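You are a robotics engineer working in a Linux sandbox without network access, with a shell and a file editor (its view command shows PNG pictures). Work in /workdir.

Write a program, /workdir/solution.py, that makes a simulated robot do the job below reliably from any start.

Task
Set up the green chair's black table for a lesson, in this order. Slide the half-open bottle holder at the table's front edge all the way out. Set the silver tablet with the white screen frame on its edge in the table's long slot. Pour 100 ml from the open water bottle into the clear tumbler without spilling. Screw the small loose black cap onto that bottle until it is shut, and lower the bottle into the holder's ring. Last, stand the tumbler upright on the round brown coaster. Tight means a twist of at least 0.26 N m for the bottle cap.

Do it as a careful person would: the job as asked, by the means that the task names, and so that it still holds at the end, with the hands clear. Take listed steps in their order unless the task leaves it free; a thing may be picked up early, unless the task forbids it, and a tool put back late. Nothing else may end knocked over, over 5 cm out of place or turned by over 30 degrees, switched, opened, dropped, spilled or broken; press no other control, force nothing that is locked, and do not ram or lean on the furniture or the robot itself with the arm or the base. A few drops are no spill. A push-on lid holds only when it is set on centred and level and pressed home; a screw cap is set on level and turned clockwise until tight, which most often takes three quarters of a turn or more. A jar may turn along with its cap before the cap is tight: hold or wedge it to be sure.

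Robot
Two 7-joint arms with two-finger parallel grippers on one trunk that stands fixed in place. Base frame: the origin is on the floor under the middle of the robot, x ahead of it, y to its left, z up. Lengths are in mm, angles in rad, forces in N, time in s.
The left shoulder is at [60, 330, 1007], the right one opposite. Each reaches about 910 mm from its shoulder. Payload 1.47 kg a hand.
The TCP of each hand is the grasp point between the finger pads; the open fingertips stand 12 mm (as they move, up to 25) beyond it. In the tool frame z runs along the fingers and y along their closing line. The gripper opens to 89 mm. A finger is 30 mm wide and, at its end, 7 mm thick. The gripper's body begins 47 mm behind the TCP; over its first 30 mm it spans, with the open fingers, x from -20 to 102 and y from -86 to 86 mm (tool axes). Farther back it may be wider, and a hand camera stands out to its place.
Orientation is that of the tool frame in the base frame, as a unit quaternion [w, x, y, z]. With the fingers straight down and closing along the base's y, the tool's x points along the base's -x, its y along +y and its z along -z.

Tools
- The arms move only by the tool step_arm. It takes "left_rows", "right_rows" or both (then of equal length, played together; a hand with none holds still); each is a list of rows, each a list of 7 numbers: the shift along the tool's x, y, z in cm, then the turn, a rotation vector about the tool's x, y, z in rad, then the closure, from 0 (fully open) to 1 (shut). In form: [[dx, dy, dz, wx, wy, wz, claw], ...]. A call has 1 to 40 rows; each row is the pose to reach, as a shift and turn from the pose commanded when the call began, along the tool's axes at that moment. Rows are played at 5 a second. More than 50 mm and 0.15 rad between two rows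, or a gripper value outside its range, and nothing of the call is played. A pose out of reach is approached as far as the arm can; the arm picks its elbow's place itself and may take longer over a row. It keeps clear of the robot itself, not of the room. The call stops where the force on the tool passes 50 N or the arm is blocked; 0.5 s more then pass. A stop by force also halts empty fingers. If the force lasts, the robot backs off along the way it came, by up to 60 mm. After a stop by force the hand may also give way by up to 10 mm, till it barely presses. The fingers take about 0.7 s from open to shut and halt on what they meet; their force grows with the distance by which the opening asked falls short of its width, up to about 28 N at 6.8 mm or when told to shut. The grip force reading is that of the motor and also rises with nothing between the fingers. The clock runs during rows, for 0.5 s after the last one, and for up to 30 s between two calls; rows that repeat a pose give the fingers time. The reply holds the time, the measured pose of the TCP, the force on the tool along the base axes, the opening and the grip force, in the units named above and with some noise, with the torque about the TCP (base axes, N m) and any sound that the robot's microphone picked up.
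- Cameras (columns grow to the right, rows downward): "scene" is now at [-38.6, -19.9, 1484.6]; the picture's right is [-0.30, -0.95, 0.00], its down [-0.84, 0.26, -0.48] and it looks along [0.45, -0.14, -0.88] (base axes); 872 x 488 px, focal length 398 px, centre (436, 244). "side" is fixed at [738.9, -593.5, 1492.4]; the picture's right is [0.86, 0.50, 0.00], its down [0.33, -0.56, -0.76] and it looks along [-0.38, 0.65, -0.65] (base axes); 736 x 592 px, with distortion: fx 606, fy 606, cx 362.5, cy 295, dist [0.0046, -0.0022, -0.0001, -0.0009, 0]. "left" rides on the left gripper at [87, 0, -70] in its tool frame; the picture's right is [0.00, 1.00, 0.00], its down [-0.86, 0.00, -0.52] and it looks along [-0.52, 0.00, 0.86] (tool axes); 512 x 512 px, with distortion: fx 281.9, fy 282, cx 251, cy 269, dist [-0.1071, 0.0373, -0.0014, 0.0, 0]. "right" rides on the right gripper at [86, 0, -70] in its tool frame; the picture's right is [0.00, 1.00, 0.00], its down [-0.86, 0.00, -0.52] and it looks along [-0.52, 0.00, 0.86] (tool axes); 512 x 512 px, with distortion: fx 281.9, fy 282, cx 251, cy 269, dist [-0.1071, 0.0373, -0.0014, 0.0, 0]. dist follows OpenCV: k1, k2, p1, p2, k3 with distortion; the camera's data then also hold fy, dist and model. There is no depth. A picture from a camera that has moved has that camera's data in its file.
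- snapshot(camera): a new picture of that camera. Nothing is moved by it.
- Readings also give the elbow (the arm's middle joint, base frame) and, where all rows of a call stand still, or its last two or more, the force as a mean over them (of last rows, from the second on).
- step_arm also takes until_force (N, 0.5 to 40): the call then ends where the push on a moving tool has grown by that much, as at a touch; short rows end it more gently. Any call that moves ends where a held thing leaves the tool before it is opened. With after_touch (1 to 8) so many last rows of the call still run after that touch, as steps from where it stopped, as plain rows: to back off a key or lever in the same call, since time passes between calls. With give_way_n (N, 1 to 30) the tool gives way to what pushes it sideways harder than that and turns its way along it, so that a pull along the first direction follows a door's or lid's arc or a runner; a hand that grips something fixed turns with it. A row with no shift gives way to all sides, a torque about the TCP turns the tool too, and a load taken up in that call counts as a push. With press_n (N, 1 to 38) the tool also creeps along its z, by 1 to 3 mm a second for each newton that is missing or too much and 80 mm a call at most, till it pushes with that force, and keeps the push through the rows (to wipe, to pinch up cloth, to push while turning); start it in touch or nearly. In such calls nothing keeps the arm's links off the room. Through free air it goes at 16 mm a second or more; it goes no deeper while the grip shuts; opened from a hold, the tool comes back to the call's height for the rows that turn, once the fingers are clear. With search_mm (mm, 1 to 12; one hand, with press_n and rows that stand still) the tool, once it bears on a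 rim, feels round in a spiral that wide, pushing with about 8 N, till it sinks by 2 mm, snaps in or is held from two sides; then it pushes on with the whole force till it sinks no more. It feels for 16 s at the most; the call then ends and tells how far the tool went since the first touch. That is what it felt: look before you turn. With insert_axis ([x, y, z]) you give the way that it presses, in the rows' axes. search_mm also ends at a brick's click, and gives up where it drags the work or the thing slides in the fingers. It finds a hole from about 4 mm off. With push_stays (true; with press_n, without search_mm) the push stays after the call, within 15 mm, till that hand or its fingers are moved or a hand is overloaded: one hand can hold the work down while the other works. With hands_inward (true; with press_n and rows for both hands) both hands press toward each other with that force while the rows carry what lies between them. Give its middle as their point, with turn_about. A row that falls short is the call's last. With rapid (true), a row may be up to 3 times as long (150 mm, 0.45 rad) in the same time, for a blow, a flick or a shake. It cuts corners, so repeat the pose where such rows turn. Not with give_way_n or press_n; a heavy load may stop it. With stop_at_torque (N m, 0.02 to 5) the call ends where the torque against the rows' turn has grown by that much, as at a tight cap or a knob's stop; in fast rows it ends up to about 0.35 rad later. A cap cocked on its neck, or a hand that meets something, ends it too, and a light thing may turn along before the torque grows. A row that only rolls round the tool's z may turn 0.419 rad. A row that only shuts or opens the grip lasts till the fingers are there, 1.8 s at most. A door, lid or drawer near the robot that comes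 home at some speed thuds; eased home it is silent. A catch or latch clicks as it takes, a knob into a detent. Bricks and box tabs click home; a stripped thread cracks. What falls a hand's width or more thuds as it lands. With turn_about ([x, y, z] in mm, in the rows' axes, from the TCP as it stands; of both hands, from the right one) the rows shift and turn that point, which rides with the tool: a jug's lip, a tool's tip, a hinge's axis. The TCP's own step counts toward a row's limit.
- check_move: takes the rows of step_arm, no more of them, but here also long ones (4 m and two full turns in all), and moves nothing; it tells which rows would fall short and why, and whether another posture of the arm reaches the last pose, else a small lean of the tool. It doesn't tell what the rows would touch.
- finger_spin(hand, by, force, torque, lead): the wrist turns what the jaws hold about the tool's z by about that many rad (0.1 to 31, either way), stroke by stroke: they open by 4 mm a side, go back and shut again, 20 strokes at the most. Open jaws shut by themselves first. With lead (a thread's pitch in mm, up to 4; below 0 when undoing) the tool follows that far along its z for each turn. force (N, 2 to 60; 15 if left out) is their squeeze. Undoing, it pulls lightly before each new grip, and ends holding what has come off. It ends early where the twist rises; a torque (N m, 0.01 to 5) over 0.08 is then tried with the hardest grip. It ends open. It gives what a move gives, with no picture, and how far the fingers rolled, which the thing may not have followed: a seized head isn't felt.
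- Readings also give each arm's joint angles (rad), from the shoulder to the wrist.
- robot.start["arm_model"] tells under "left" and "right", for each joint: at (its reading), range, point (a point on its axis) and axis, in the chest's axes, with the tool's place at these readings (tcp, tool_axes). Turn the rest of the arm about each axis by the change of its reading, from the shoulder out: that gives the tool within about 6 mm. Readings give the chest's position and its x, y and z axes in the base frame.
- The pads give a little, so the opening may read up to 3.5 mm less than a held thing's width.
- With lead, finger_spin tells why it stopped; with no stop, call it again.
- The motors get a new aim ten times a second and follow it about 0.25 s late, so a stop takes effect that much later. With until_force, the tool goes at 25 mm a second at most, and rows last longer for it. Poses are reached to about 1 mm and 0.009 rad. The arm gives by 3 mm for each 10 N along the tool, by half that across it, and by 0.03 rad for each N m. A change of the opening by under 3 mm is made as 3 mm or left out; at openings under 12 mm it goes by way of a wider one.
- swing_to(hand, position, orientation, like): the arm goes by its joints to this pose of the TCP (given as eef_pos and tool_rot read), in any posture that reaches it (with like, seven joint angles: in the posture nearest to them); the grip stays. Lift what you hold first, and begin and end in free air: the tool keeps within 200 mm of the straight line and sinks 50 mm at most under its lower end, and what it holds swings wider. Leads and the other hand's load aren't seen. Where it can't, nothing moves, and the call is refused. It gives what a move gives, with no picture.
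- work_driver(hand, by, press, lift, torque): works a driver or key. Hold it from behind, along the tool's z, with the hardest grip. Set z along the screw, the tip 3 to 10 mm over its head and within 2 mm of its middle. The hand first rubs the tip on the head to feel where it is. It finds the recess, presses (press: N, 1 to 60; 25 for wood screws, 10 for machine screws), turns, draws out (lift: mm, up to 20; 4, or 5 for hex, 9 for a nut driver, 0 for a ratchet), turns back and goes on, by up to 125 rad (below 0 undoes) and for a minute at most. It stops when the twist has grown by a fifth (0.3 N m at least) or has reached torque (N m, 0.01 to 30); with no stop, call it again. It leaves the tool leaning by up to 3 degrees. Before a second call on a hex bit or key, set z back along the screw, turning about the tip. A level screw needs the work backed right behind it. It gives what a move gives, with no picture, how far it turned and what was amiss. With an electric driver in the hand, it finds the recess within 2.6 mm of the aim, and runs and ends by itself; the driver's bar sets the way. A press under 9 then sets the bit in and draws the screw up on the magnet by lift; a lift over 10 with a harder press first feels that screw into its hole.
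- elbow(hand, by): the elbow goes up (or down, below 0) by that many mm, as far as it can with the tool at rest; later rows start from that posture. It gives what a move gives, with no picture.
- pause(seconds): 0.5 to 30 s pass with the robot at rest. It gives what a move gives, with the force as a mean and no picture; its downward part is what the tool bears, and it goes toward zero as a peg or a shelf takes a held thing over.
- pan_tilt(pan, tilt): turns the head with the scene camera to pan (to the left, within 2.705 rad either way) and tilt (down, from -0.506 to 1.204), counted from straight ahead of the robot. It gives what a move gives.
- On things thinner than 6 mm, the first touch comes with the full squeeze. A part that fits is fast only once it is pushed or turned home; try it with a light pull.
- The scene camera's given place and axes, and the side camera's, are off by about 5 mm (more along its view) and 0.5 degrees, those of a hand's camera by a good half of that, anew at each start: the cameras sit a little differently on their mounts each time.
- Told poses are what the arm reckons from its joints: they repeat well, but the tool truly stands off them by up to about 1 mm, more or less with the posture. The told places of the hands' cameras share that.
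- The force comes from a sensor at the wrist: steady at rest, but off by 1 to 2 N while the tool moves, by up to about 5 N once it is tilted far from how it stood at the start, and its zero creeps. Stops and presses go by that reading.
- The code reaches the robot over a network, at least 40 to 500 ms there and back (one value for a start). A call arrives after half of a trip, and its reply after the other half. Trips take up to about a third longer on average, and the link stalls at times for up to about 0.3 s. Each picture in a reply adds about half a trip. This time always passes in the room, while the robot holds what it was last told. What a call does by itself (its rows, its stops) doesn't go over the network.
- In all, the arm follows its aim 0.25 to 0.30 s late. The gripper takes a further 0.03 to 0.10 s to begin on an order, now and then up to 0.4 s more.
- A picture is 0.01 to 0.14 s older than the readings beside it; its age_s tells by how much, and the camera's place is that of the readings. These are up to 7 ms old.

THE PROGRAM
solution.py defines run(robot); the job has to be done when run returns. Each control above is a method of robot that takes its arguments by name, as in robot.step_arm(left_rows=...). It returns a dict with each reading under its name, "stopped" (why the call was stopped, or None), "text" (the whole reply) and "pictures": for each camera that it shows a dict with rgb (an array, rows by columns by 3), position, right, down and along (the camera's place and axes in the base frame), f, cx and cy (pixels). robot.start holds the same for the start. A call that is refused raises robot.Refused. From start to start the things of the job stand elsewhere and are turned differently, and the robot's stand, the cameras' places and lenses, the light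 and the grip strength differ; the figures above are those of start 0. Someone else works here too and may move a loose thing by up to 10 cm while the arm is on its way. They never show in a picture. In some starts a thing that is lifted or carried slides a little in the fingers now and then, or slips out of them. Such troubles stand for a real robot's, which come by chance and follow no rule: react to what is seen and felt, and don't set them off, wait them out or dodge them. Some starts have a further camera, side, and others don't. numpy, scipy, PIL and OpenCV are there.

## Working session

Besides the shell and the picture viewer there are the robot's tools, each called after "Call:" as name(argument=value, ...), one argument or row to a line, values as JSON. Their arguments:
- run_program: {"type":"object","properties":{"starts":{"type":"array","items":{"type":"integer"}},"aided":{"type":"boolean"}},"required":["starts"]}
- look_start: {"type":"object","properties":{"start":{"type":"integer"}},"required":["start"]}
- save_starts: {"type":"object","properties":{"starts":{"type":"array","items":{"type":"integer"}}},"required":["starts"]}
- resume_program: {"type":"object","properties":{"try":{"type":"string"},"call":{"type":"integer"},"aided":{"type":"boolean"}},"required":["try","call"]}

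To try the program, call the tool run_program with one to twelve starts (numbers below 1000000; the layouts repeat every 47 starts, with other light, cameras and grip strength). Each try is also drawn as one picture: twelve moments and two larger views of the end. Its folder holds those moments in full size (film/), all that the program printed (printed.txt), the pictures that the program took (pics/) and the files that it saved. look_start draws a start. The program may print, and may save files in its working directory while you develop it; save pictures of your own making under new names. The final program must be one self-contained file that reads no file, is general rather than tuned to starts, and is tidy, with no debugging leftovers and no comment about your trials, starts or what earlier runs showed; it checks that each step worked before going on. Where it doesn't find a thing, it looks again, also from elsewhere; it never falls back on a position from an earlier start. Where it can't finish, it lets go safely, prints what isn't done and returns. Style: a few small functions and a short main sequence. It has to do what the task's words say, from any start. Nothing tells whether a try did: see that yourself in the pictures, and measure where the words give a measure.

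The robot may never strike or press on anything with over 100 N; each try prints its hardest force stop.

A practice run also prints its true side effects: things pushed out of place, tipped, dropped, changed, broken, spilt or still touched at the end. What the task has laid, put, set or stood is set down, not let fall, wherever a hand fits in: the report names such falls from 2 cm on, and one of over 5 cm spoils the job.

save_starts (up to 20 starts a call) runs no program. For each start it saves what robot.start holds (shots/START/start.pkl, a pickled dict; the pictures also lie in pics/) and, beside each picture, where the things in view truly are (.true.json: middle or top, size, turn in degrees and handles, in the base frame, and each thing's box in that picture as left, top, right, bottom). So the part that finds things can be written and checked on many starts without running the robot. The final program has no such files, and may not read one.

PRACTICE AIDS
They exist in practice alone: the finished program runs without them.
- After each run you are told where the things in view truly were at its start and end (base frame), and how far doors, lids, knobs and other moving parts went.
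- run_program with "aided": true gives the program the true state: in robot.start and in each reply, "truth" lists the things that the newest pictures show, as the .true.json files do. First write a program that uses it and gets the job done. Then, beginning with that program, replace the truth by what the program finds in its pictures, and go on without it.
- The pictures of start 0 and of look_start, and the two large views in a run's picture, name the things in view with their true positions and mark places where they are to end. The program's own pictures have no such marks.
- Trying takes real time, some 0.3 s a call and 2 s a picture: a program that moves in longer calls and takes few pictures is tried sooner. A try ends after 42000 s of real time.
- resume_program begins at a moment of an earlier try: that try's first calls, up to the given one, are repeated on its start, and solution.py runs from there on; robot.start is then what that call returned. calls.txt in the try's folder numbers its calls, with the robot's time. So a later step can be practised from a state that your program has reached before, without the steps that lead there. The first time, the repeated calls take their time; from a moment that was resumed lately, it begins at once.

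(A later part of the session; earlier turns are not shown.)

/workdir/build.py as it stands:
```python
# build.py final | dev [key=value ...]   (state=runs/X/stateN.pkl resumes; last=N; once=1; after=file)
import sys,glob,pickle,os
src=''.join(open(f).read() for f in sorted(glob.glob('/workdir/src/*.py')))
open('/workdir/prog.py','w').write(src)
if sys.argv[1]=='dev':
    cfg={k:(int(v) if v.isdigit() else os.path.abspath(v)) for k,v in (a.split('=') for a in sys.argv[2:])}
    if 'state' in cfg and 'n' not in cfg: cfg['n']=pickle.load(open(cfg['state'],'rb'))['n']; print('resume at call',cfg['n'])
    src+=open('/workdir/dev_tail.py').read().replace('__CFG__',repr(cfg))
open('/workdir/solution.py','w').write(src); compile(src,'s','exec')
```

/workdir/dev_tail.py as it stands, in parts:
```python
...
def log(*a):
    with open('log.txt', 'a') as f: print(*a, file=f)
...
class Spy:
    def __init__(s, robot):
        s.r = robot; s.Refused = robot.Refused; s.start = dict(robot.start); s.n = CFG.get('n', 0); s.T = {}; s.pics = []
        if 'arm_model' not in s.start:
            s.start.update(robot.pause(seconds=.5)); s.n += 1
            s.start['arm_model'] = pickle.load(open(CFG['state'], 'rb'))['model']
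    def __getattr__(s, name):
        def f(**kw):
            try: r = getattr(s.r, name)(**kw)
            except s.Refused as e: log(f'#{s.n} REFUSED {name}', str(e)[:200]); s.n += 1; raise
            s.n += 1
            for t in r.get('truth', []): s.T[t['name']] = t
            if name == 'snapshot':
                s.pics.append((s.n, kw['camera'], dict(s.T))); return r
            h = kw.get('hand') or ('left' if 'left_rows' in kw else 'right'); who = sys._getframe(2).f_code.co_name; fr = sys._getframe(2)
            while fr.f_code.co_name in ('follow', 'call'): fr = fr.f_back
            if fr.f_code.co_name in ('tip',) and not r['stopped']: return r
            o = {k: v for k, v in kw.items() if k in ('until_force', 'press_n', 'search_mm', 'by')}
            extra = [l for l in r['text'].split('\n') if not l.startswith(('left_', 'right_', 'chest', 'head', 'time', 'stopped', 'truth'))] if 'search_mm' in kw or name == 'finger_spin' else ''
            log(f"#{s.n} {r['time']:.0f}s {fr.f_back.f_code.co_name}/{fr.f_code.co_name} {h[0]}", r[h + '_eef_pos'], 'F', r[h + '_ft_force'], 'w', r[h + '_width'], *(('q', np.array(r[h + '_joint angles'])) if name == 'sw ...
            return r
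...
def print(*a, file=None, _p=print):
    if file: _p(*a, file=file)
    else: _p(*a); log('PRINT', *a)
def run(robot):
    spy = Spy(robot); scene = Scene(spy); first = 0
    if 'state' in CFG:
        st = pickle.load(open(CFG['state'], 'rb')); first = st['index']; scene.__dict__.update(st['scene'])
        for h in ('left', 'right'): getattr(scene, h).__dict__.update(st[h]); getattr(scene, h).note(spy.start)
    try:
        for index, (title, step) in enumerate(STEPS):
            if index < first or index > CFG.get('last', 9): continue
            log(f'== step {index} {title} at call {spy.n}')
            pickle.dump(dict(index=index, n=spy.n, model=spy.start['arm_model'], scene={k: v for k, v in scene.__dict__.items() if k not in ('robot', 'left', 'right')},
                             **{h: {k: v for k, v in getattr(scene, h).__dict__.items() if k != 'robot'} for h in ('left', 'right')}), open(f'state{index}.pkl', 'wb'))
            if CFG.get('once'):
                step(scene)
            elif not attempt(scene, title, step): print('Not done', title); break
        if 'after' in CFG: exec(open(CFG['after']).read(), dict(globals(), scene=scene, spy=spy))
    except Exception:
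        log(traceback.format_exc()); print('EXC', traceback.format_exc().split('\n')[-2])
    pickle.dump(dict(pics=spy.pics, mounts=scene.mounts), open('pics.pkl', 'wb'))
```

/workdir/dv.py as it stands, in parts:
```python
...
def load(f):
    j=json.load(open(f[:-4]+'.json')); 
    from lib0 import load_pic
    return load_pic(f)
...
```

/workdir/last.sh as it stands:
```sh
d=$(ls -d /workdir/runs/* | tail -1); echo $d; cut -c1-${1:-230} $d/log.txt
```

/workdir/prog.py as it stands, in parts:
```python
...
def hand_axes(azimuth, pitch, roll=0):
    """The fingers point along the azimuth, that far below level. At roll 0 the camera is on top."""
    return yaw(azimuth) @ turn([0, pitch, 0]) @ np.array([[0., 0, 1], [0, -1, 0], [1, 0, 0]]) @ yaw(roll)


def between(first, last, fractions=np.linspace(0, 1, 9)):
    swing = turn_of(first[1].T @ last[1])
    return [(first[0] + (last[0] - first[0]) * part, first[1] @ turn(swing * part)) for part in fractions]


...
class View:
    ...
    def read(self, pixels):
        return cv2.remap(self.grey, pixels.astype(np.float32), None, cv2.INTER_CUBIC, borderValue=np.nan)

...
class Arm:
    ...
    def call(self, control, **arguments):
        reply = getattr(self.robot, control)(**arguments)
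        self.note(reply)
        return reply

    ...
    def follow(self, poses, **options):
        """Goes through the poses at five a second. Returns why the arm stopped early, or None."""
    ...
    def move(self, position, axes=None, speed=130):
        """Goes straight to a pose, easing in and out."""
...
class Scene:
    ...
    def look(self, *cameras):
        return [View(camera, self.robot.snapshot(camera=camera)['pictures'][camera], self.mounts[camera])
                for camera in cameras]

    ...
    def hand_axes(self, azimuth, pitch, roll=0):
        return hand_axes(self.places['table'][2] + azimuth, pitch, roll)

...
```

View /workdir/runs/030_start8/film.png

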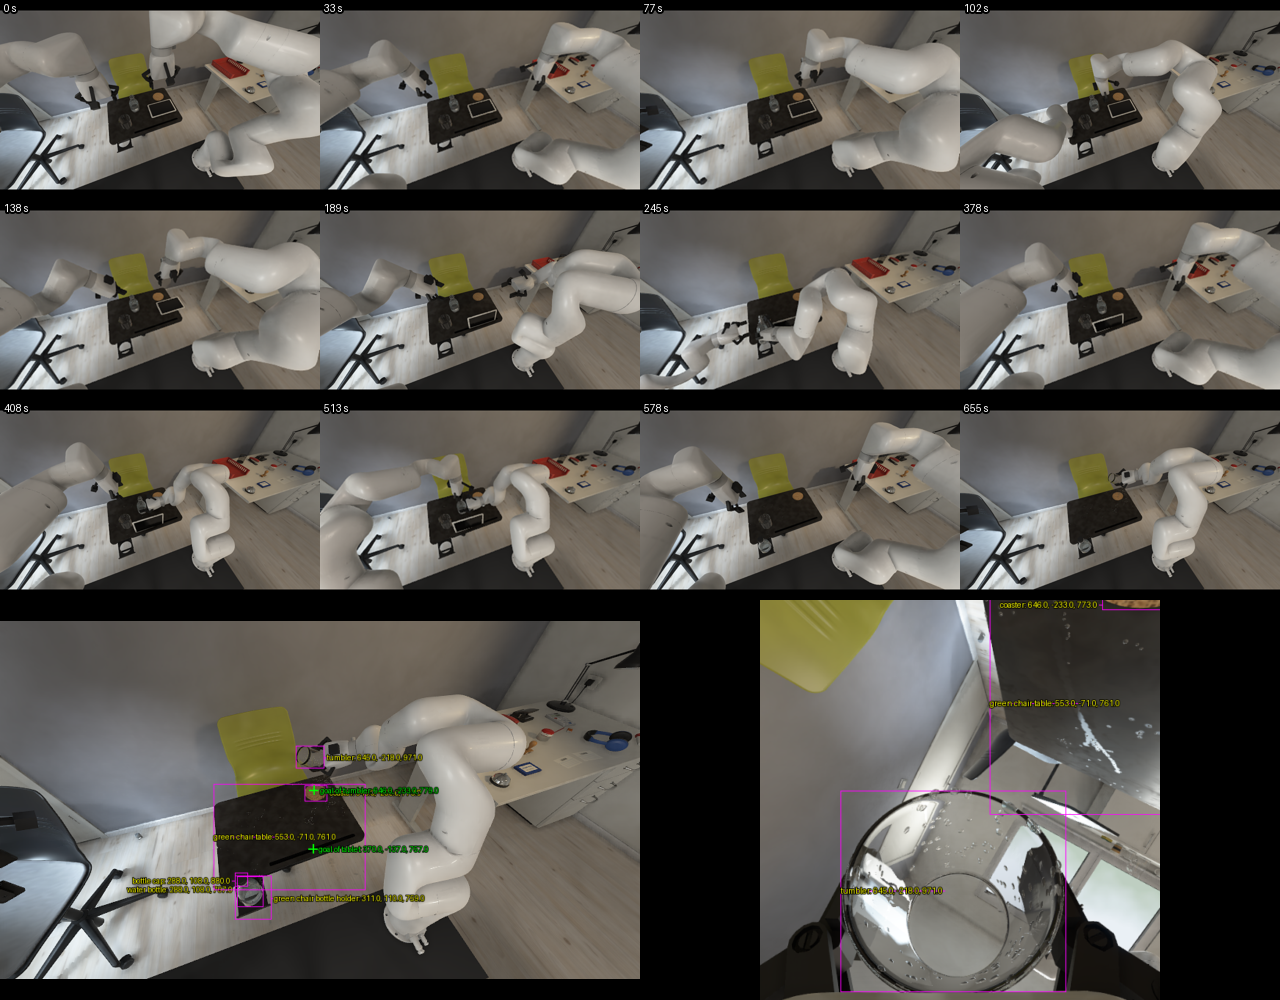

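```bash
cd /workdir && ls -ld --time-style=full-iso runs/030_*; ls -l --time-style=full-iso runs/030_*/state0.pkl runs/030_*/pics.pkl | cut -c25-; sed -n '/step 5/,$p' runs/030_start8/log.txt | cut -c1-200 | head -40; grep -n "^ *155\b\|^155" runs/030_start8/calls.txt | cut -c1-400; grep "#231\|#230" runs/030_start8/log.txt | cut -c100-900; ls runs/030_start8/pics | tr '\n' ' '
```

```text
drwxr-xr-x 4 agent agent 4096 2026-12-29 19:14:35.162415473 +0000 runs/030_start0
drwxr-xr-x 4 agent agent 4096 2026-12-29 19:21:17.178398299 +0000 runs/030_start20
drwxr-xr-x 4 agent agent 4096 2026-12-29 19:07:18.330434135 +0000 runs/030_start8
 149741 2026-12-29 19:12:41.190420342 +0000 runs/030_start0/pics.pkl
   4873 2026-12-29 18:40:00.319956064 +0000 runs/030_start0/state0.pkl
 211843 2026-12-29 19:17:03.357330640 +0000 runs/030_start20/pics.pkl
   4873 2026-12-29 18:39:59.992189822 +0000 runs/030_start20/state0.pkl
 198055 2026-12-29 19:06:27.207304339 +0000 runs/030_start8/pics.pkl
   4873 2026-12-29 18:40:00.075284450 +0000 runs/030_start8/state0.pkl
== step 5 lower the bottle into the ring at call 235
#236 522s stow_bottle/grip l [519.6, -59.9, 982.2] F [0.8, 0.2, 0.4] w 56.0   
#237 524s stow_bottle/move l [520.6, -61.2, 952.1] F [0.5, 0.2, 0.3] w 56.0   
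#238 526s take/grip l [520.2, -61.4, 952.5] F [-0.7, 0.8, 0.7] w 31.6   
#239 528s release/grip r [518.9, -60.5, 830.5] F [0.8, 0.9, 0.6] w 88.8   
#240 532s withdraw/move r [510.8, -229.6, 853.6] F [0.7, 0.7, 0.7] w 88.8   
#241 535s withdraw/move r [510.3, -228.8, 1060.9] F [0.9, 1.0, 0.9] w 88.8   
#242 537s stow_bottle/move l [520.3, -61.6, 974.0] F [0.3, 0.1, -2.7] w 31.6   
#243 539s carry/move l [520.9, -61.4, 1053.7] F [0.6, 0.4, -2.7] w 31.6   
#244 548s carry/move l [305.2, 96.3, 1054.1] F [0.5, 0.2, -2.7] w 31.6   
#245 551s carry/move l [286.7, 110.7, 1053.3] F [0.5, 0.5, -2.7] w 31.6   
#246 553s carry/move l [285.7, 110.8, 974.2] F [0.5, 0.1, -2.5] w 31.6   
  see table ls span 30 score 0.53/0.25 ok [ 370.9 -136.7    2. ] err [0.9 0.3]
#249 557s lower_into/move l [287.2, 110.2, 963.8] F [0.5, -0.2, -2.6] w 31.6   
#250 562s lower_into/feel l [287.8, 110.6, 892.9] F [0.6, 0.2, -2.2] w 31.6 {'until_force': 2.5}  stopped in row 19 (left hand): TOUCH lies on the row's line, as far al
#251 564s release/grip l [287.8, 110.6, 892.9] F [0.5, 0.0, 0.3] w 61.6   
#252 566s withdraw/move l [287.1, 109.9, 1060.2] F [0.8, 0.0, 0.4] w 61.6   
== step 6 stand the tumbler on the coaster at call 252
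#253 569s park/travel r [329.4, -479.9, 1100.2] F [-1.1, 0.3, 0.1] w 88.8 q [ 0.2 -0.7 -0.5  2.2 -0.3  1.6 -1.2]   
#254 571s overlook/travel l [496.5, 85.8, 1079.6] F [-0.1, 0.6, -0.5] w 61.6 q [-0.  -0.3  0.3  2.2  0.9  0.9  1.2]   
#255 573s overlook/grip l [496.3, 85.5, 1080.0] F [-0.2, 0.7, -0.2] w 88.4   
  see table ls span 30 score 0.76/0.25 ok [ 371.7 -135.3    2.1] err [1.7 1.7]
  see coaster l span 12 score 0.94/0.81 ok [ 646.3 -231.1    0. ] err [0.3 2.9]
#258 577s overlook/travel l [412.9, 136.8, 1080.3] F [0.5, 0.0, 1.0] w 88.4 q [-0.6 -0.6  0.8  2.1  0.6  1.4  1.4]   
  see table ls span 30 score 0.87/0.25 ok [ 370.3 -136.     2. ] err [0.3 1. ]
  see tumbler l span 12 score 0.50/0.38 ok [440.7  73.4   0. ] err [2.7 0.4]
#261 582s park/travel l [329.8, 480.2, 1100.1] F [0.6, 0.1, 0.5] w 88.4 q [ 0.8 -0.9 -0.7  2.1 -0.6  1.8 -0.9]   
  choose serve_tumbler option 5/18 gap 24 (0.1s)
#262 586s serve_tumbler/travel r [460.5, -17.5, 1059.7] F [1.1, 0.6, 1.4] w 88.8 q [ 0.3 -0.   0.1  2.   0.9  1.2 -1.8]   
  see tumbler r span 12 score 0.51/0.35 ok [438.8  75.    0. ] err [0.8 2. ]
#264 589s approach/move r [457.0, -15.0, 940.1] F [0.8, 0.6, 1.0] w 88.8   
  see tumbler r span 12 score 0.57/0.42 ok [439.1  74.8   0. ] err [1.1 1.8]
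#266 592s approach/move r [448.9, 30.3, 893.9] F [0.7, 0.3, 1.4] w 88.8   
  see tumbler r span 12 score 0.59/0.39 ok [439.   74.3   0. ] err [1.  1.3]
#268 596s approach/move r [438.6, 74.1, 848.4] F [1.0, 1.1, 1.2] w 88.8   
#269 598s take/grip r [438.7, 73.8, 848.5] F [0.2, 0.9, 4.2] w 78.8   
#270 600s serve_tumbler/move r [438.4, 74.4, 872.1] F [0.9, 1.0, -1.5] w 78.8   
#271 607s carry/move r [646.3, -230.8, 873.0] F [-1.0, -0.9, -2.8] w 78.4   
  see coaster rs span 12 score 0.55/0.49 ok [ 647.3 -232.4    0. ] err [1.3 1.6]
#274 610s serve_tumbler/move r [647.1, -232.8, 872.5] F [-1.3, -0.5, -2.2] w 78.4   
155:155 298.2 s step_arm
arch_mm': 3} ["left joints allow a turn about the tool's z of: [4.189, -2.269]", 'the left tool went since the first touch: [-1.2, 1.5, 0.1]', 'hardest press of base, trunk or arm so far: 58 N', 'stops so far: 1'] 
t press of base, trunk or arm so far: 58 N', 'stops so far: 1', 'fingers rolled: 9.25', 'strokes: 5'] the twist at the wrist rose to the torque asked for
000_left.json 000_left.png 000_right.json 000_right.png 000_scene.json 000_scene.png 000_side.json 000_side.png 001_scene.json 001_scene.png 002_left.json 002_left.png 003_right.json 003_right.png 007_right.json 007_right.png 010_right.json 010_right.png 012_right.json 012_right.png 016_left.json 016_left.png 019_left.json 019_left.png 021_left.json 021_left.png 024_left.json 024_left.png 025_scene.json 025_scene.png 032_right.json 032_right.png 042_right.json 042_right.png 048_right.json 048_right.png 050_scene.json 050_scene.png 061_right.json 061_right.png 062_scene.json 062_scene.png 064_right.json 064_right.png 065_scene.json 065_scene.png 067_right.json 067_right.png 068_scene.json 068_scene.png 080_right.json 080_right.png 081_scene.json 081_scene.png 087_left.json 087_left.png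 088_scene.json 088_scene.png 091_left.json 091_left.png 092_scene.json 092_scene.png 094_left.json 094_left.png 095_scene.json 095_scene.png 097_left.json 097_left.png 098_scene.json 098_scene.png 104_left.json 104_left.png 105_scene.json 105_scene.png 114_left.json 114_left.png 115_scene.json 115_scene.png 117_left.json 117_left.png 118_scene.json 118_scene.png 120_left.json 120_left.png 121_scene.json 121_scene.png 124_left.json 124_left.png 126_left.json 126_left.png 129_left.json 129_left.png 134_left.json 134_left.png 135_scene.json 135_scene.png 143_left.json 143_left.png 146_left.json 146_left.png 148_left.json 148_left.png 150_left.json 150_left.png 152_left.json 152_left.png 154_left.json 154_left.png 156_left.json 156_left.png 159_left.json 159_left.png 161_left.json 161_left.png 163_left.json 163_left.png 165_left.json 165_left.png 167_left.json 167_left.png 169_left.json 169_left.png 172_left.json 172_left.png 174_left.json 174_left.png 176_left.json 176_left.png 184_left.json 184_left.png 185_scene.json 185_scene.png 187_left.json 187_left.png 189_left.json 189_left.png 191_left.json 191_left.png 194_left.json 194_left.png 196_left.json 196_left.png 198_left.json 198_left.png 200_left.json 200_left.png 203_left.json 203_left.png 205_left.json 205_left.png 207_left.json 207_left.png 209_left.json 209_left.png 211_left.json 211_left.png 220_left.json 220_left.png 221_scene.json 221_scene.png 224_left.json 224_left.png 226_left.json 226_left.png 228_left.json 228_left.png 236_left.json 236_left.png 237_scene.json 237_scene.png 240_left.json 240_left.png 244_left.json 244_left.png 247_left.json 247_left.png 248_scene.json 248_scene.png 251_left.json 251_left.png 253_left.json 253_left.png 255_left.json 255_left.png 282_left.json 282_left.png 283_scene.json 283_scene.png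 291_left.json 291_left.png 292_scene.json 292_scene.png 294_left.json 294_left.png 295_scene.json 295_scene.png 298_right.json 298_right.png 300_right.json 300_right.png 302_right.json 302_right.png 307_right.json 307_right.png 308_scene.json 308_scene.png 314_right.json 314_right.png 315_scene.json 315_scene.png 
```

```bash
cd /workdir && ls runs/030_start8/film; cat sheet.py | head -30; P=runs/030_start8/pics; python sheet.py 2 800 0.7 $P/135_scene.png $P/185_scene.png $P/237_scene.png $P/283_scene.png
```

```text
00_0s.png
01_33s.png
02_77s.png
03_102s.png
04_138s.png
05_189s.png
06_245s.png
07_378s.png
08_408s.png
09_513s.png
10_578s.png
11_655s.png
import sys,cv2,numpy as np
# sheet.py cols cell gamma files... -> v/a.png
cols,cell,g=int(sys.argv[1]),int(sys.argv[2]),float(sys.argv[3]); ims=[]
for f in sys.argv[4:]:
    i=cv2.imread(f); s=cell/max(i.shape[:2]); i=cv2.resize(i,None,fx=s,fy=s,interpolation=cv2.INTER_AREA if s<1 else cv2.INTER_CUBIC)
    i=(255*(i/255.)**g).astype(np.uint8); c=np.zeros((cell,cell,3),np.uint8); c[:i.shape[0],:i.shape[1]]=i[:cell,:cell]
    cv2.putText(c,f.split('/')[-1][:-4],(4,14),0,.5,(0,255,255),1); ims.append(c)
while len(ims)%cols: ims.append(ims[0]*0)
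cv2.imwrite('/workdir/v/a.png',np.vstack([np.hstack(ims[i:i+cols]) for i in range(0,len(ims),cols)]))
```

View /workdir/v/a.png

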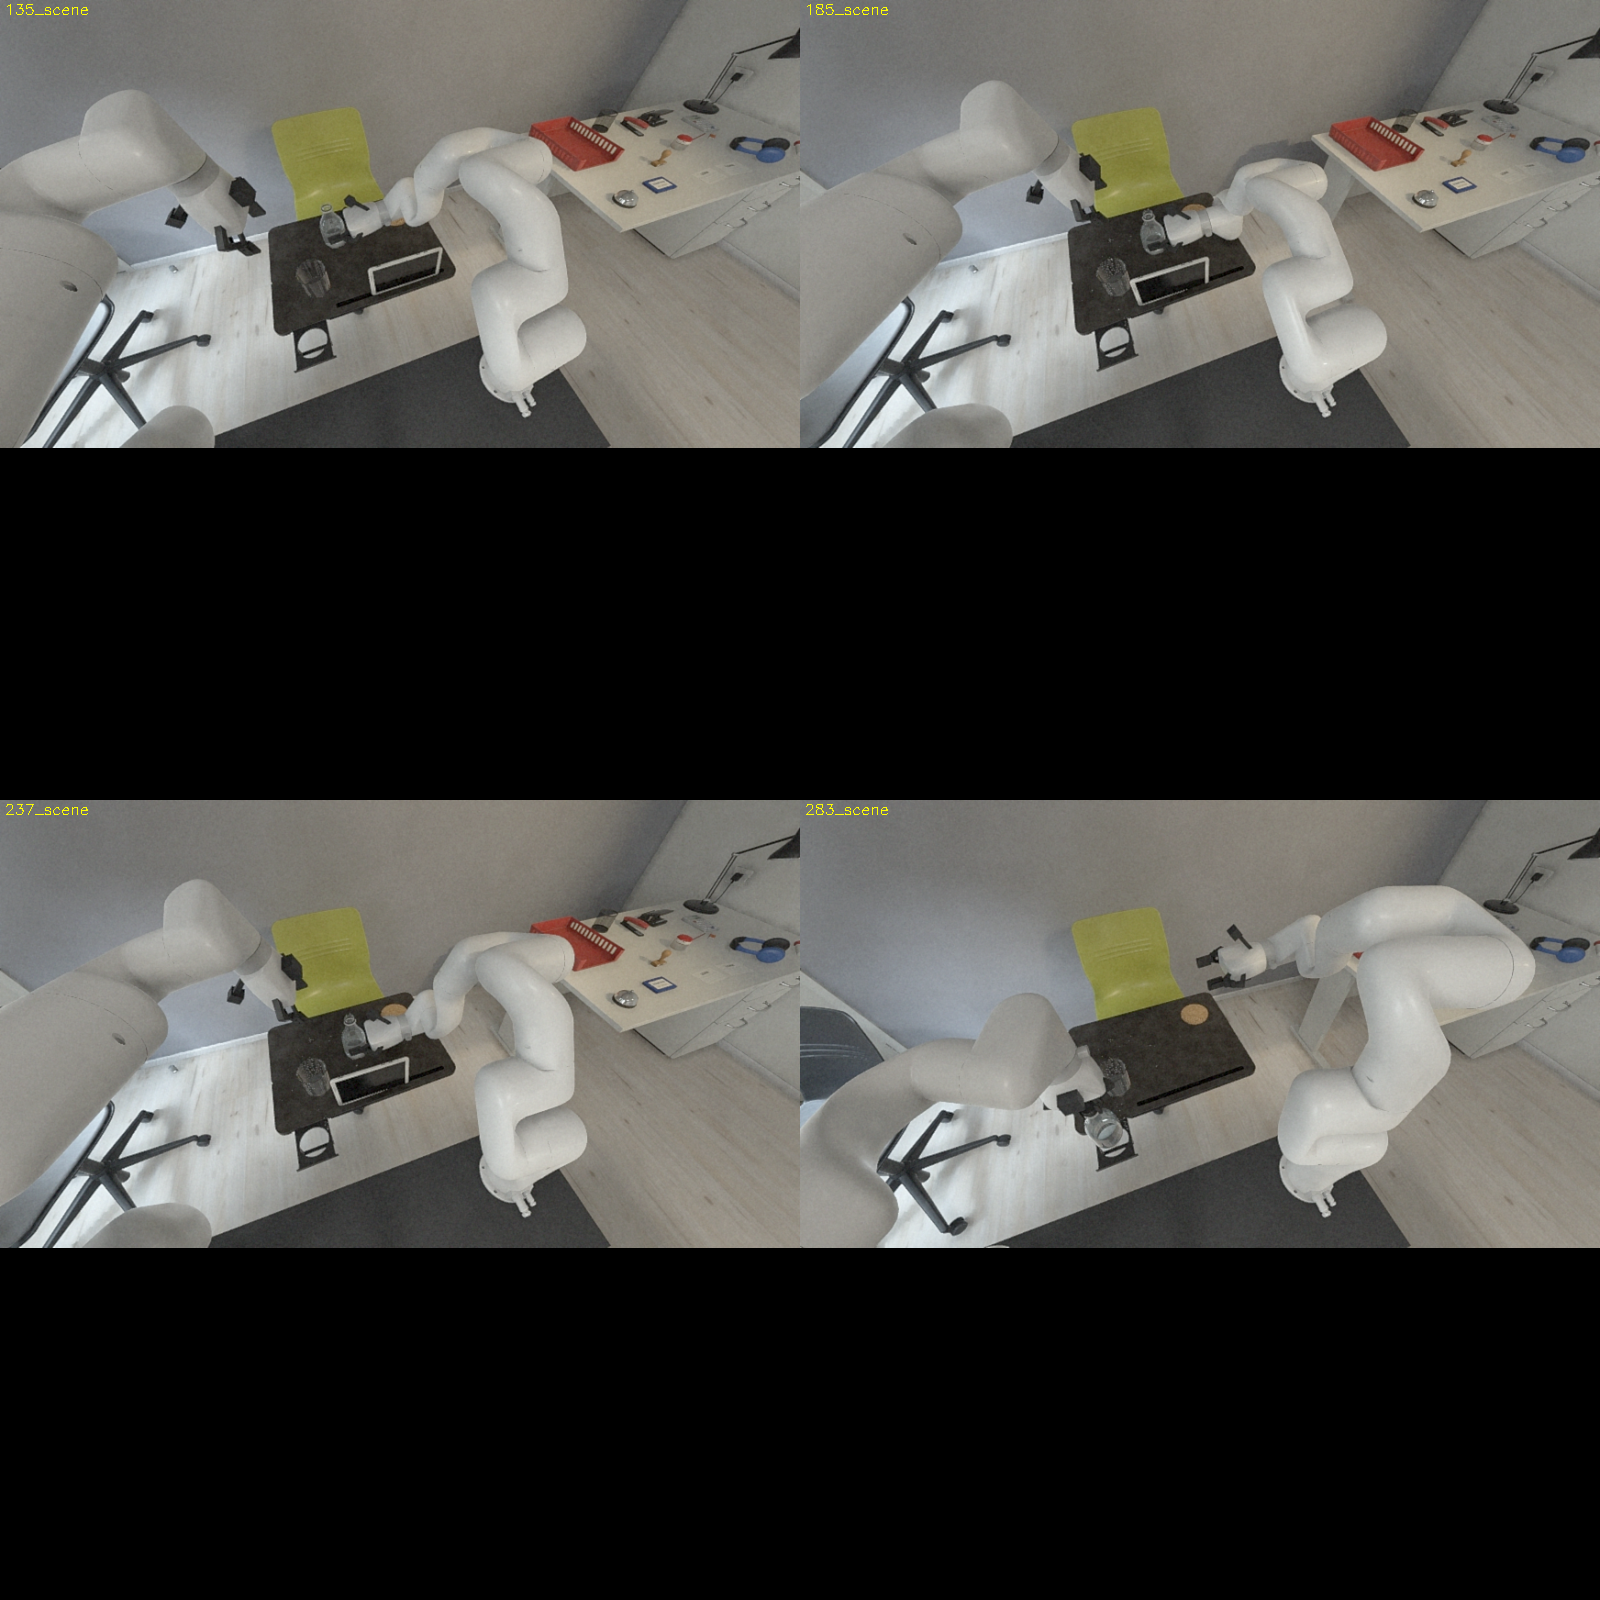

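```bash
cd /workdir && sed -i 's/c=np.zeros((cell,cell,3),np.uint8); c\[:i.shape\[0\],:i.shape\[1\]\]=i\[:cell,:cell\]/c=np.zeros((H,cell,3),np.uint8); c[:i.shape[0],:i.shape[1]]=i[:H,:cell]/; s/ims=\[\]$/ims=[]; H=max(round(cell*x.shape[0]\/max(x.shape[:2])) for x in map(cv2.imread,sys.argv[4:]))+1/' sheet.py && P=runs/030_start8/pics; python sheet.py 2 640 0.7 runs/030_start8/film/06_245s.png $P/143_left.png $P/174_left.png $P/176_left.png; python -c "
import pickle,numpy as np
np.set_printoptions(suppress=True,precision=2,linewidth=150)
s=pickle.load(open('shots/0/start.pkl','rb')); m=s['arm_model']['right']
for k in m: print(k,np.array(m[k]).round(2).tolist())"
```

```text
at [1.14, -0.37, -0.42, 1.74, -0.16, 1.75, -2.43]
range [[-3.05, 3.05], [-2.02, 2.06], [-3.05, 3.05], [-0.05, 3.16], [-3.05, 3.05], [-1.66, 3.11], [-3.05, 3.05]]
point [[60.0, -330.0, 0.0], [60.0, -330.0, 0.0], [15.4, -426.6, 273.0], [53.7, -395.2, 290.4], [306.3, -191.9, 425.3], [306.3, -191.9, 425.3], [363.8, -142.8, 328.0]]
axis [[0.0, 0.0, 1.0], [-0.91, 0.42, 0.0], [-0.15, -0.33, 0.93], [-0.67, 0.73, 0.15], [0.74, 0.64, 0.17], [-0.65, 0.76, -0.01], [0.0, -0.01, -1.0]]Traceback (most recent call last):
  File "<string>", line 5, in <module>
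    for k in m: print(k,np.array(m[k]).round(2).tolist())
                        ~~~~~~~~~~~~~~~~~~~~^^^
numpy._core._exceptions._UFuncOutputCastingError: Cannot cast ufunc 'multiply' output from dtype('float64') to dtype('bool') with casting rule 'same_kind'
```

View /workdir/v/a.png

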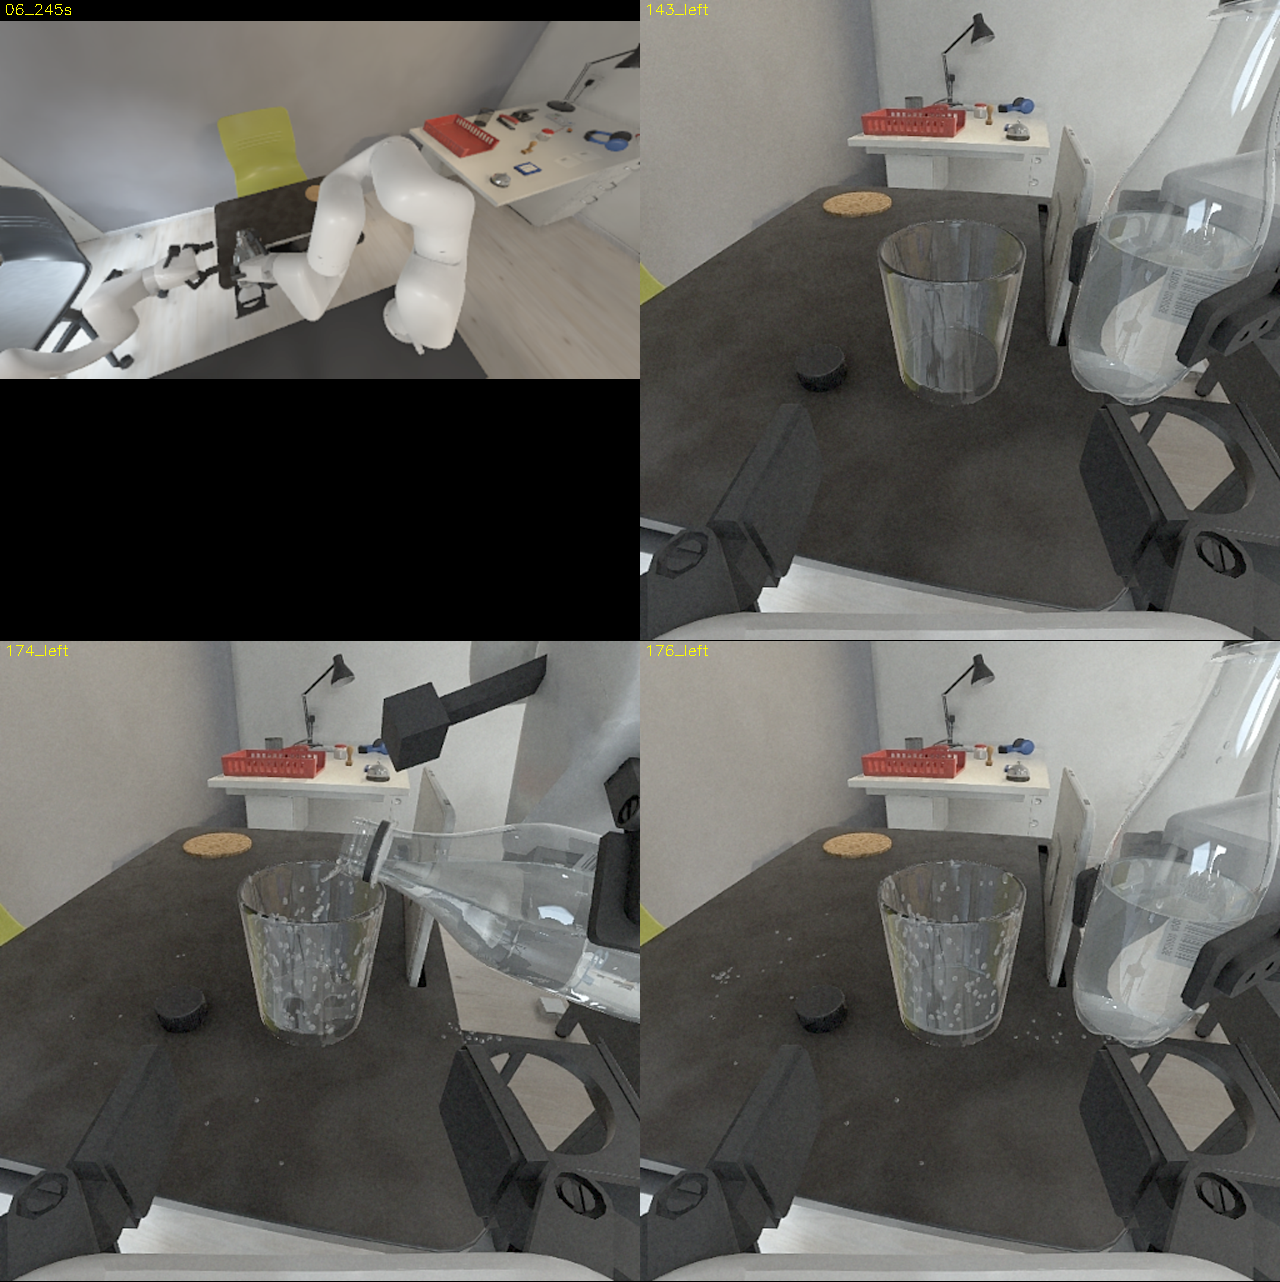

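```bash
cd /workdir && python - <<'E'
def sub(f,a,b):
    s=open(f).read(); assert s.count(a)==1,(f,a,s.count(a)); open(f,'w').write(s.replace(a,b))
sub('dev_tail.py',"            try: r = getattr(s.r, name)(**kw)","            t0 = time.time()\n            try: r = getattr(s.r, name)(**kw)")
sub('dev_tail.py',"            s.n += 1\n            for t in r.get('truth'","            s.n += 1; s.calls.append(dict(n=s.n, name=name, kw=kw, t0=t0, t1=time.time(), cpu=time.process_time(), **{k: v for k, v in r.items() if k not in ('pictures', 'truth', 'arm_model')}))\n            for t in r.get('truth'")
sub('dev_tail.py',"s.T = {}; s.pics = []","s.T = {}; s.pics = []; s.calls = []")
sub('dev_tail.py',"*(('q', np.array(r[h + '_joint angles'])) if name == 'swing_to' else ())","'q' + str(np.array(r[h + '_joint angles'])).replace('  ', ' ').replace('. ', ' ')")
sub('dev_tail.py',"mounts=scene.mounts), open","mounts=scene.mounts, calls=spy.calls), open")
sub('dev_tail.py',".replace('the force on the tool changed by as much as was asked; the commanded pose now','TOUCH')[:70]",".split('the force on the tool changed by as much')[0][:170]")
E
cat > exp/e2.py <<'E'
arm=scene.right; scene.places.update(bottle=np.array([520,-60,0.]))
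arm.claw=1; 
log('q',arm.joints)
arm.move(np.array([331.6, 93.8, 964.4]),speed=70)
goal=(np.array([513.1,-60.4,964.]),scene.hand_axes(85,8))
for p in between(arm.pose,goal,np.arange(1,9)/8):
    arm.follow(between(arm.pose,p,np.arange(1,4)/3)); log(spy.calls[-1]['right_elbow'])
for _ in range(3):
    r=arm.call('elbow',hand='right',by=100); log(r['right_elbow'], r['text'][-200:])
scene.look('scene')
E
python build.py dev state=runs/030_start8/state3.pkl n=151 last=2 after=exp/e2.py; sed -n 148,153p runs/030_start8/calls.txt
```

```text
148 276.2 s snapshot
149 280.6 s step_arm
150 281.1 s snapshot
151 284.4 s step_arm
152 287.4 s step_arm
153 292.6 s step_arm
```

Call:
resume_program(
  try="030_start8",
  call=151,
  aided=true,
)

```text
start 8: the program ran to its end; ended at 305 s after 13 calls; force stops 0; side effects: bottle is still touched; picture: runs/031_start8/film.png
truly, at the start (base frame, mm): green chair bottle holder middle [351.0, 114.0, 759.0], slid to 60.0 (shut 0.0, open 102.0); tablet middle [502.0, -220.0, 775.0], turned -179.0 degrees; green chair tablet slot top [364.0, -135.0, 757.0], turned -89.0 degrees; water bottle middle [559.0, -10.0, 857.0], turned -1.0 degrees; tumbler middle [435.0, 75.0, 816.0], turned -71.0 degrees; green chair bottle holder ring top [326.0, 113.0, 710.0], turned -89.0 degrees; coaster middle [639.0, -235.0, 773.0], turned 13.0 degrees; bottle cap middle [520.0, 100.0, 777.0], turned -90.0 degrees; green chair holder stirrup middle [344.0, 114.0, 724.0], turned to -37.1 degrees (shut -90.0, open 0.0); green chair table middle [548.0, -71.0, 761.0], turned to -0.0 degrees (shut 0.0, open 268.0)
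truly, at the end (base frame, mm): green chair bottle holder middle [309.0, 113.0, 759.0], slid to 102.0 (shut 0.0, open 102.0); tablet middle [365.0, -75.0, 826.0], turned -14.0 degrees; green chair tablet slot top [365.0, -135.0, 757.0], turned -89.0 degrees; water bottle middle [513.0, -60.0, 989.0], turned -9.0 degrees; tumbler middle [435.0, 75.0, 816.0], turned -71.0 degrees; green chair bottle holder ring top [285.0, 113.0, 710.0], turned -89.0 degrees; coaster middle [639.0, -235.0, 773.0], turned 13.0 degrees; silver tablet power button middle [363.0, 3.0, 894.0], slid to -0.0 (shut 0.0, open 0.0); green chair table middle [548.0, -71.0, 761.0], turned to -0.0 degrees (shut 0.0, open 268.0); bottle cap middle [520.0, 100.0, 778.0], turned -90.0 degrees; green chair table bracket middle [647.0, 108.0, 741.0], turned to 0.0 degrees (shut 0.0, open -100.0); green chair holder stirrup middle [285.0, 113.0, 718.0], turned to -0.0 degrees (shut -90.0, open 0.0)
truly, parts that move: green chair bottle holder slides from 0 (shut) to 102 (open) mm: 60 at the start, 60 to 102 on the way, 102 at the end; green chair holder stirrup turns from -90 (shut) to 0 (open) degrees: -37.1 at the start, -37.1 to 0 on the way, -0 at the end; green chair table turns from 0 (shut) to 268 (open) degrees: -0 at the start, -0 to -0 on the way, -0 at the end; green chair table bracket turns from 0 (shut) to -100 (open) degrees: 0 at the start, 0 to 0 on the way, 0 at the end; silver tablet power button slides from 0 (shut) to 0 (open) mm: -0 at the start, -0 to -0 on the way, -0 at the end
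```

```bash
cd /workdir; sh last.sh 200
```

```text
/workdir/runs/031_start8
q [ 1.1  0.8  0.2  2.5  0.6 -1.6 -0.1]
#152 287s <module>/move r [331.0, 94.4, 964.9] F [-1.1, -0.3, -3.5] w 62.0 q[ 1.1 0.4 0.2 2.6 0.7 -1.4 -0.2]   
#153 289s run/<module> r [354.4, 74.6, 964.2] F [-1.4, 0.0, -3.5] w 62.0 q[ 1  0.4 0.2 2.7 0.4 -1.4 -0.1]   
[139.0, -193.0, 1259.8]
#154 290s run/<module> r [376.5, 55.7, 964.6] F [-1.0, -0.1, -3.3] w 62.0 q[ 0.9 0.4 0.1 2.7 0.1 -1.4 -0 ]   
[156.0, -213.0, 1262.9]
#155 292s run/<module> r [399.4, 37.2, 964.5] F [-0.1, 0.2, -3.3] w 62.0 q[ 0.7 0.4 -0  2.7 -0.3 -1.4 0 ]   
[178.0, -230.9, 1262.1]
#156 294s run/<module> r [422.2, 16.2, 965.1] F [-0.2, -0.2, -2.7] w 62.0 q[ 0.6 0.4 -0.1 2.6 -0.6 -1.4 0.1]   
[198.0, -247.8, 1258.2]
#157 296s run/<module> r [445.2, -2.4, 963.6] F [-0.1, 0.5, -2.8] w 62.0 q[ 0.5 0.5 -0.2 2.5 -0.9 -1.4 0.2]   
[221.1, -260.0, 1246.9]
#158 297s run/<module> r [466.5, -21.1, 964.0] F [0.2, 1.1, -2.3] w 62.0 q[ 0.4 0.5 -0.2 2.3 -1.1 -1.4 0.3]   
[244.0, -269.0, 1233.0]
#159 299s run/<module> r [491.1, -41.3, 964.2] F [0.6, 0.9, -2.8] w 62.0 q[ 0.3 0.6 -0.2 2.1 -1.3 -1.5 0.4]   
[269.0, -276.8, 1212.2]
#160 300s run/<module> r [512.7, -60.4, 963.9] F [0.5, 1.1, -2.9] w 62.0 q[ 0.2 0.7 -0.2 1.9 -1.5 -1.5 0.6]   
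[294.1, -294.9, 1188.1]
#161 302s run/<module> r [512.7, -60.5, 964.1] F [0.6, 1.1, -2.8] w 62.0 q[ 0.2 0.7 -0.2 1.9 -1.5 -1.5 0.5] {'by': 100}  
[294.1, -294.9, 1188.1] 1]
right hand out of reach, approached as far as the arm can: row 1
chest position: [-0.1, -0.0, 1006.8]
chest axes: [[1.0, 0.0, 0.0], [0.0, 1.0, 0.0], [0.0, 0.0, 1.0]]
head pan, tilt: [-0.339, 0.845]
#162 303s run/<module> r [512.7, -60.5, 964.1] F [0.6, 1.2, -2.7] w 62.0 q[ 0.2 0.7 -0.2 1.9 -1.5 -1.5 0.5] {'by': 100}  
[294.1, -294.9, 1188.1] 1]
right hand out of reach, approached as far as the arm can: row 1
chest position: [-0.1, -0.0, 1006.8]
chest axes: [[1.0, 0.0, 0.0], [0.0, 1.0, 0.0], [0.0, 0.0, 1.0]]
head pan, tilt: [-0.339, 0.845]
#163 304s run/<module> r [512.7, -60.5, 964.1] F [0.6, 1.4, -2.4] w 62.0 q[ 0.2 0.7 -0.2 1.9 -1.5 -1.5 0.5] {'by': 100}  
[294.1, -294.9, 1188.1] 1]
right hand out of reach, approached as far as the arm can: row 1
chest position: [-0.1, -0.0, 1006.8]
chest axes: [[1.0, 0.0, 0.0], [0.0, 1.0, 0.0], [0.0, 0.0, 1.0]]
head pan, tilt: [-0.339, 0.845]
```

```bash
cd /workdir && for s in 0 20; do grep "water [1-9N]\|choose\|PRINT\| NO \|search\|== step" runs/030_start$s/log.txt | cut -c1-130; done; grep "see" runs/030_start20/log.txt | awk '{print $2,$3,$7,$(NF-2),$(NF-1),$NF}' | tr '\n' ';' | cut -c1-3000
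```

```text
== step 0 find the things at call 0
== step 1 slide the holder out at call 20
== step 2 stand the tablet in the slot at call 34
  choose steady_table option 0/24 gap 56 (0.1s)
  choose push_tablet option 1/28 gap 30 (0.1s)
  choose stand_tablet option 0/3 gap 100 (0.1s)
  search check_tablet_stands [ 312.2 -129.8    1.4] 0.71
  search check_tablet_stands [ 315.2 -131.     1.4] 0.8
  search check_tablet_stands [ 318.  -135.4    1.4] 0.7
== step 3 pour the water at call 93
  choose take_bottle option 0/10 gap 42 (0.1s)
  choose plan_pour option 16/24 gap 45 (0.1s)
  choose watch_tumbler option 0/10 gap 68 (0.1s)
  search watch_tumbler [604.4 142.3   0. ] 0.59
  water None at 82.4 steps 18 -2
  water 58.0 at 84.4 steps 16 -5
  water 79.9 at 86.2 steps 16 -6
  water 97.9 at 87.0 steps 18 -9
  choose set_bottle_down option 0/108 gap 34 (0.0s)
== step 4 screw the cap on at call 159
  choose take_cap option 9/40 gap 13 (0.1s)
#190 345s attempt/screw_cap_on l [464.7, -8.9, 963.6] F [-0.9, -0.1, 0.0] w 31.6 {'press_n': 6, 'search_mm': 3} ["left joints allo
== step 5 lower the bottle into the ring at call 195
== step 6 stand the tumbler on the coaster at call 210
  choose serve_tumbler option 0/18 gap 53 (0.1s)
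  search serve_tumbler [649.6 -85.9   0. ] 0.68
== step 0 find the things at call 0
== step 1 slide the holder out at call 20
== step 2 stand the tablet in the slot at call 34
  choose steady_table option 0/24 gap 56 (0.1s)
  choose push_tablet option 19/28 gap 12 (0.1s)
  choose push_tablet option 10/28 gap 12 (0.1s)
  choose stand_tablet option 0/3 gap 100 (0.1s)
  search check_tablet_stands [363.7 -78.9   1.3] 0.62
  search check_tablet_stands [367.  -80.1   1.3] 0.7
  search check_tablet_stands [369.5 -80.    1.3] 0.67
== step 3 pour the water at call 114
  see tumbler l span 12 score 0.64/0.72 NO [679.2  53.3   0. ] err  true [679.0, 51.0, 816.0]
  see tumbler l span 12 score 0.64/0.73 NO [679.5  53.    0. ] err  true [679.0, 51.0, 816.0]
  choose take_bottle option 1/10 gap 28 (0.1s)
  choose plan_pour option 16/24 gap 38 (0.1s)
  choose watch_tumbler option 0/10 gap 46 (0.0s)
  search watch_tumbler [678.7  49.9   0. ] 0.59
  water 61.5 at 80.4 steps 6 -5
  water 35.0 at 81.5 steps 17 -8
  water 58.0 at 83.1 steps 17 -5
  water 84.2 at 85.1 steps 17 -10
  water 95.5 at 85.5 steps 17 -11
  water 102.4 at 85.6 steps 17 -13
  choose set_bottle_down option 41/108 gap 20 (0.0s)
== step 4 screw the cap on at call 194
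  choose take_cap option 0/40 gap 63 (0.1s)
#225 357s attempt/screw_cap_on l [484.3, -82.7, 963.1] F [3.4, 0.9, 5.1] w 31.7 {'press_n': 6, 'search_mm': 3} ["left joints allow
== step 5 lower the bottle into the ring at call 230
== step 6 stand the tumbler on the coaster at call 247
  see tumbler l span 12 score 0.46/0.82 NO [677.6  52.8   0. ] err  true [679.0, 52.0, 816.0]
  see tumbler l span 12 score 0.49/0.82 NO [677.8  49.9   0. ] err  true [679.0, 52.0, 816.0]
  choose serve_tumbler option 0/18 gap 53 (0.1s)
  search serve_tumbler [ 603.9 -129.     0. ] 0.37
table slr 0.71/0.45 err [0.3 0.7];tablet slrrrr 0.87/0.40 [ 0.2 -1.8];bottle llll 0.62/0.40 err [0. 1.];tumbler llll 0.62/0.40 err [1.2 1.3];cap llll 0.62/0.40 err [0.2 1.2];coaster srrrrs 0.64/0.40 err [-0.3 -1.4];table r 0.39/0.25 err [-1.9 0.1];ring r 0.50/0.20 err [-1. -0.5];table r 0.46/0.25 [-0.6 0. ];ring r 0.86/0.20 err [-1.8 -0.3];table rs 0.75/0.25 err [0.5 0.7];tablet rs 0.97/0.81 [ 0.2 -1.2];coaster rs 0.63/0.35 [-0.6 -1. ];tablet rs 0.47/0.32 err [-0.2 -1.2];tablet rs 0.58/0.43 err [-0.4 -1.3];tablet rs 0.47/0.30 err [-0.1 -1.4];table rs 0.72/0.25 err [-0.1 0.6];tablet rs 0.95/0.76 [ 0. -1.6];coaster rs 0.64/0.35 err [-1.4 -1.3];tablet rs 0.60/0.44 err [-0.9 -0.6];tablet rs 0.63/0.47 err [-0.5 -0.7];tablet rs 0.54/0.37 err [-0.1 -0.6];table rs 0.69/0.25 err [-0.1 0.6];tablet rs 0.96/0.79 err [-0.3 -1.6];coaster rs 0.63/0.35 err [-1.4 -1.7];table ls 0.71/0.25 err [0.7 0.7];tablet l 0.77/0.63 [ 0.5 -0.8];tablet ls 0.85/0.70 [ 0.5 -1.5];tablet ls 0.84/0.70 [ 0.6 -1.4];tablet ls 0.84/0.70 [ 0.4 -1.5];table ls 0.73/0.25 err [0.8 0.8];table ls 0.59/0.25 err [0. 0.8];tumbler l 0.64/0.72 [679.0, 51.0, 816.0];tumbler llll 0.65/0.40 [0.5 2. ];table ls 0.57/0.25 err [0.1 0.8];tumbler l 0.64/0.73 [679.0, 51.0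, 816.0];table ls 0.64/0.25 err [0.5 0.7];bottle l 0.49/0.42 err [-0.5 2.1];bottle l 0.50/0.44 err [-0.6 2.1];bottle l 0.53/0.53 err [-0.3 2.2];bottle l 0.51/0.50 err [-0.1 1.6];table ls 0.51/0.25 err [0. 0.8];tumbler l 0.65/0.57 err [-1.4 1.8];table ls 0.53/0.25 err [0.7 0.7];bottle l 0.43/0.41 [-0.7 -1. ];bottle ll 0.46/0.35 err [-1.1 0.2];table ls 0.66/0.25 err [-0.4 0.8];cap l 0.65/0.54 err [-0.2 1.4];cap l 0.63/0.52 err [-0. 1.6];cap l 0.66/0.52 err [0.9 1.4];cap l 0.54/0.39 err [0.6 1.3];table ls 0.45/0.25 err [-0.3 0.8];table ls 0.56/0.25 err [0.7 0.8];coaster l 0.94/0.81 err [-0.7 1.3];table ls 0.57/0.25 err [-0. 1.1];tumbler l 0.46/0.82 [679.0, 52.0, 816.0];tumbler llll 0.49/0.40 err [-1.2 -2.1];table ls 0.56/0.25 [0.4 1. ];tumbler l 0.49/0.82 [679.0, 52.0, 816.0];tumbler r 0.51/0.37 err [-0.2 1.5];tumbler r 0.53/0.41 err [-0.9 2.6];tumbler r 0.50/0.35 err [-3.2 1.5];coaster rs 0.44/0.39 err [-0.9 -1.3];
```

```bash
cd /workdir && cat dv.py; grep -n -B1 "see bottle l " runs/030_start20/log.txt | cut -c1-110
```

```text
# dev helper: R=Run('027_start0'); R.view(call) -> prog.View ; R.truth(call); R.file(call)
import pickle,glob,json,cv2,numpy as np,sys
import prog
np.set_printoptions(suppress=True,linewidth=200,precision=1)
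def load(f):
    j=json.load(open(f[:-4]+'.json')); 
    from lib0 import load_pic
    return load_pic(f)
class Run:
    def __init__(s,name):
        s.d=glob.glob(f'/workdir/runs/{name}*')[0]; p=pickle.load(open(s.d+'/pics.pkl','rb')); s.mounts=p['mounts']
        fs=[f for f in sorted(glob.glob(s.d+'/pics/*.png')) if not f.split('/')[-1].startswith('000')]
        fs=fs[len(fs)-len(p['pics']):]
        s.p={n:(f,c,T) for (n,c,T),f in zip(p['pics'],fs)}
    def file(s,n): return s.p[n][0]
    def truth(s,n): return s.p[n][2]
    def view(s,n): f,c,T=s.p[n]; return prog.View(c,load(f),s.mounts[c])
if __name__=='__main__':   # python dv.py RUN cols cell gamma call...
    import subprocess; R=Run(sys.argv[1]); subprocess.run(['python','/workdir/sheet.py',*sys.argv[2:5],*[R.file(int(n)) for n in sys.argv[5:]]])
127-  see table ls span 30 score 0.64/0.25 ok [365.5 -35.3   1.4] err [0.5 0.7]
128:  see bottle l span 12 score 0.49/0.42 ok [527.5  37.1   0. ] err [-0.5  2.1]
--
131-#134 195s take_bottle/grip r [513.3, -56.3, 1060.2] F [-0.2, -0.4, -0.3] w 86.1   
132:  see bottle l span 12 score 0.50/0.44 ok [527.4  37.1   0. ] err [-0.6  2.1]
133-#136 198s approach/move r [514.6, -56.3, 842.9] F [-0.2, -0.2, -0.2] w 86.1   
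134:  see bottle l span 12 score 0.53/0.53 ok [527.7  37.2   0. ] err [-0.3  2.2]
135-#138 200s approach/move r [520.4, -6.8, 836.3] F [0.1, -0.3, -0.2] w 86.1   
136:  see bottle l span 12 score 0.51/0.50 ok [527.9  36.6   0. ] err [-0.1  1.6]
--
176-  see table ls span 30 score 0.53/0.25 ok [365.7 -35.3   1.3] err [0.7 0.7]
177:  see bottle l span 12 score 0.43/0.41 ok [485.3 -83.    0. ] err [-0.7 -1. ]
```

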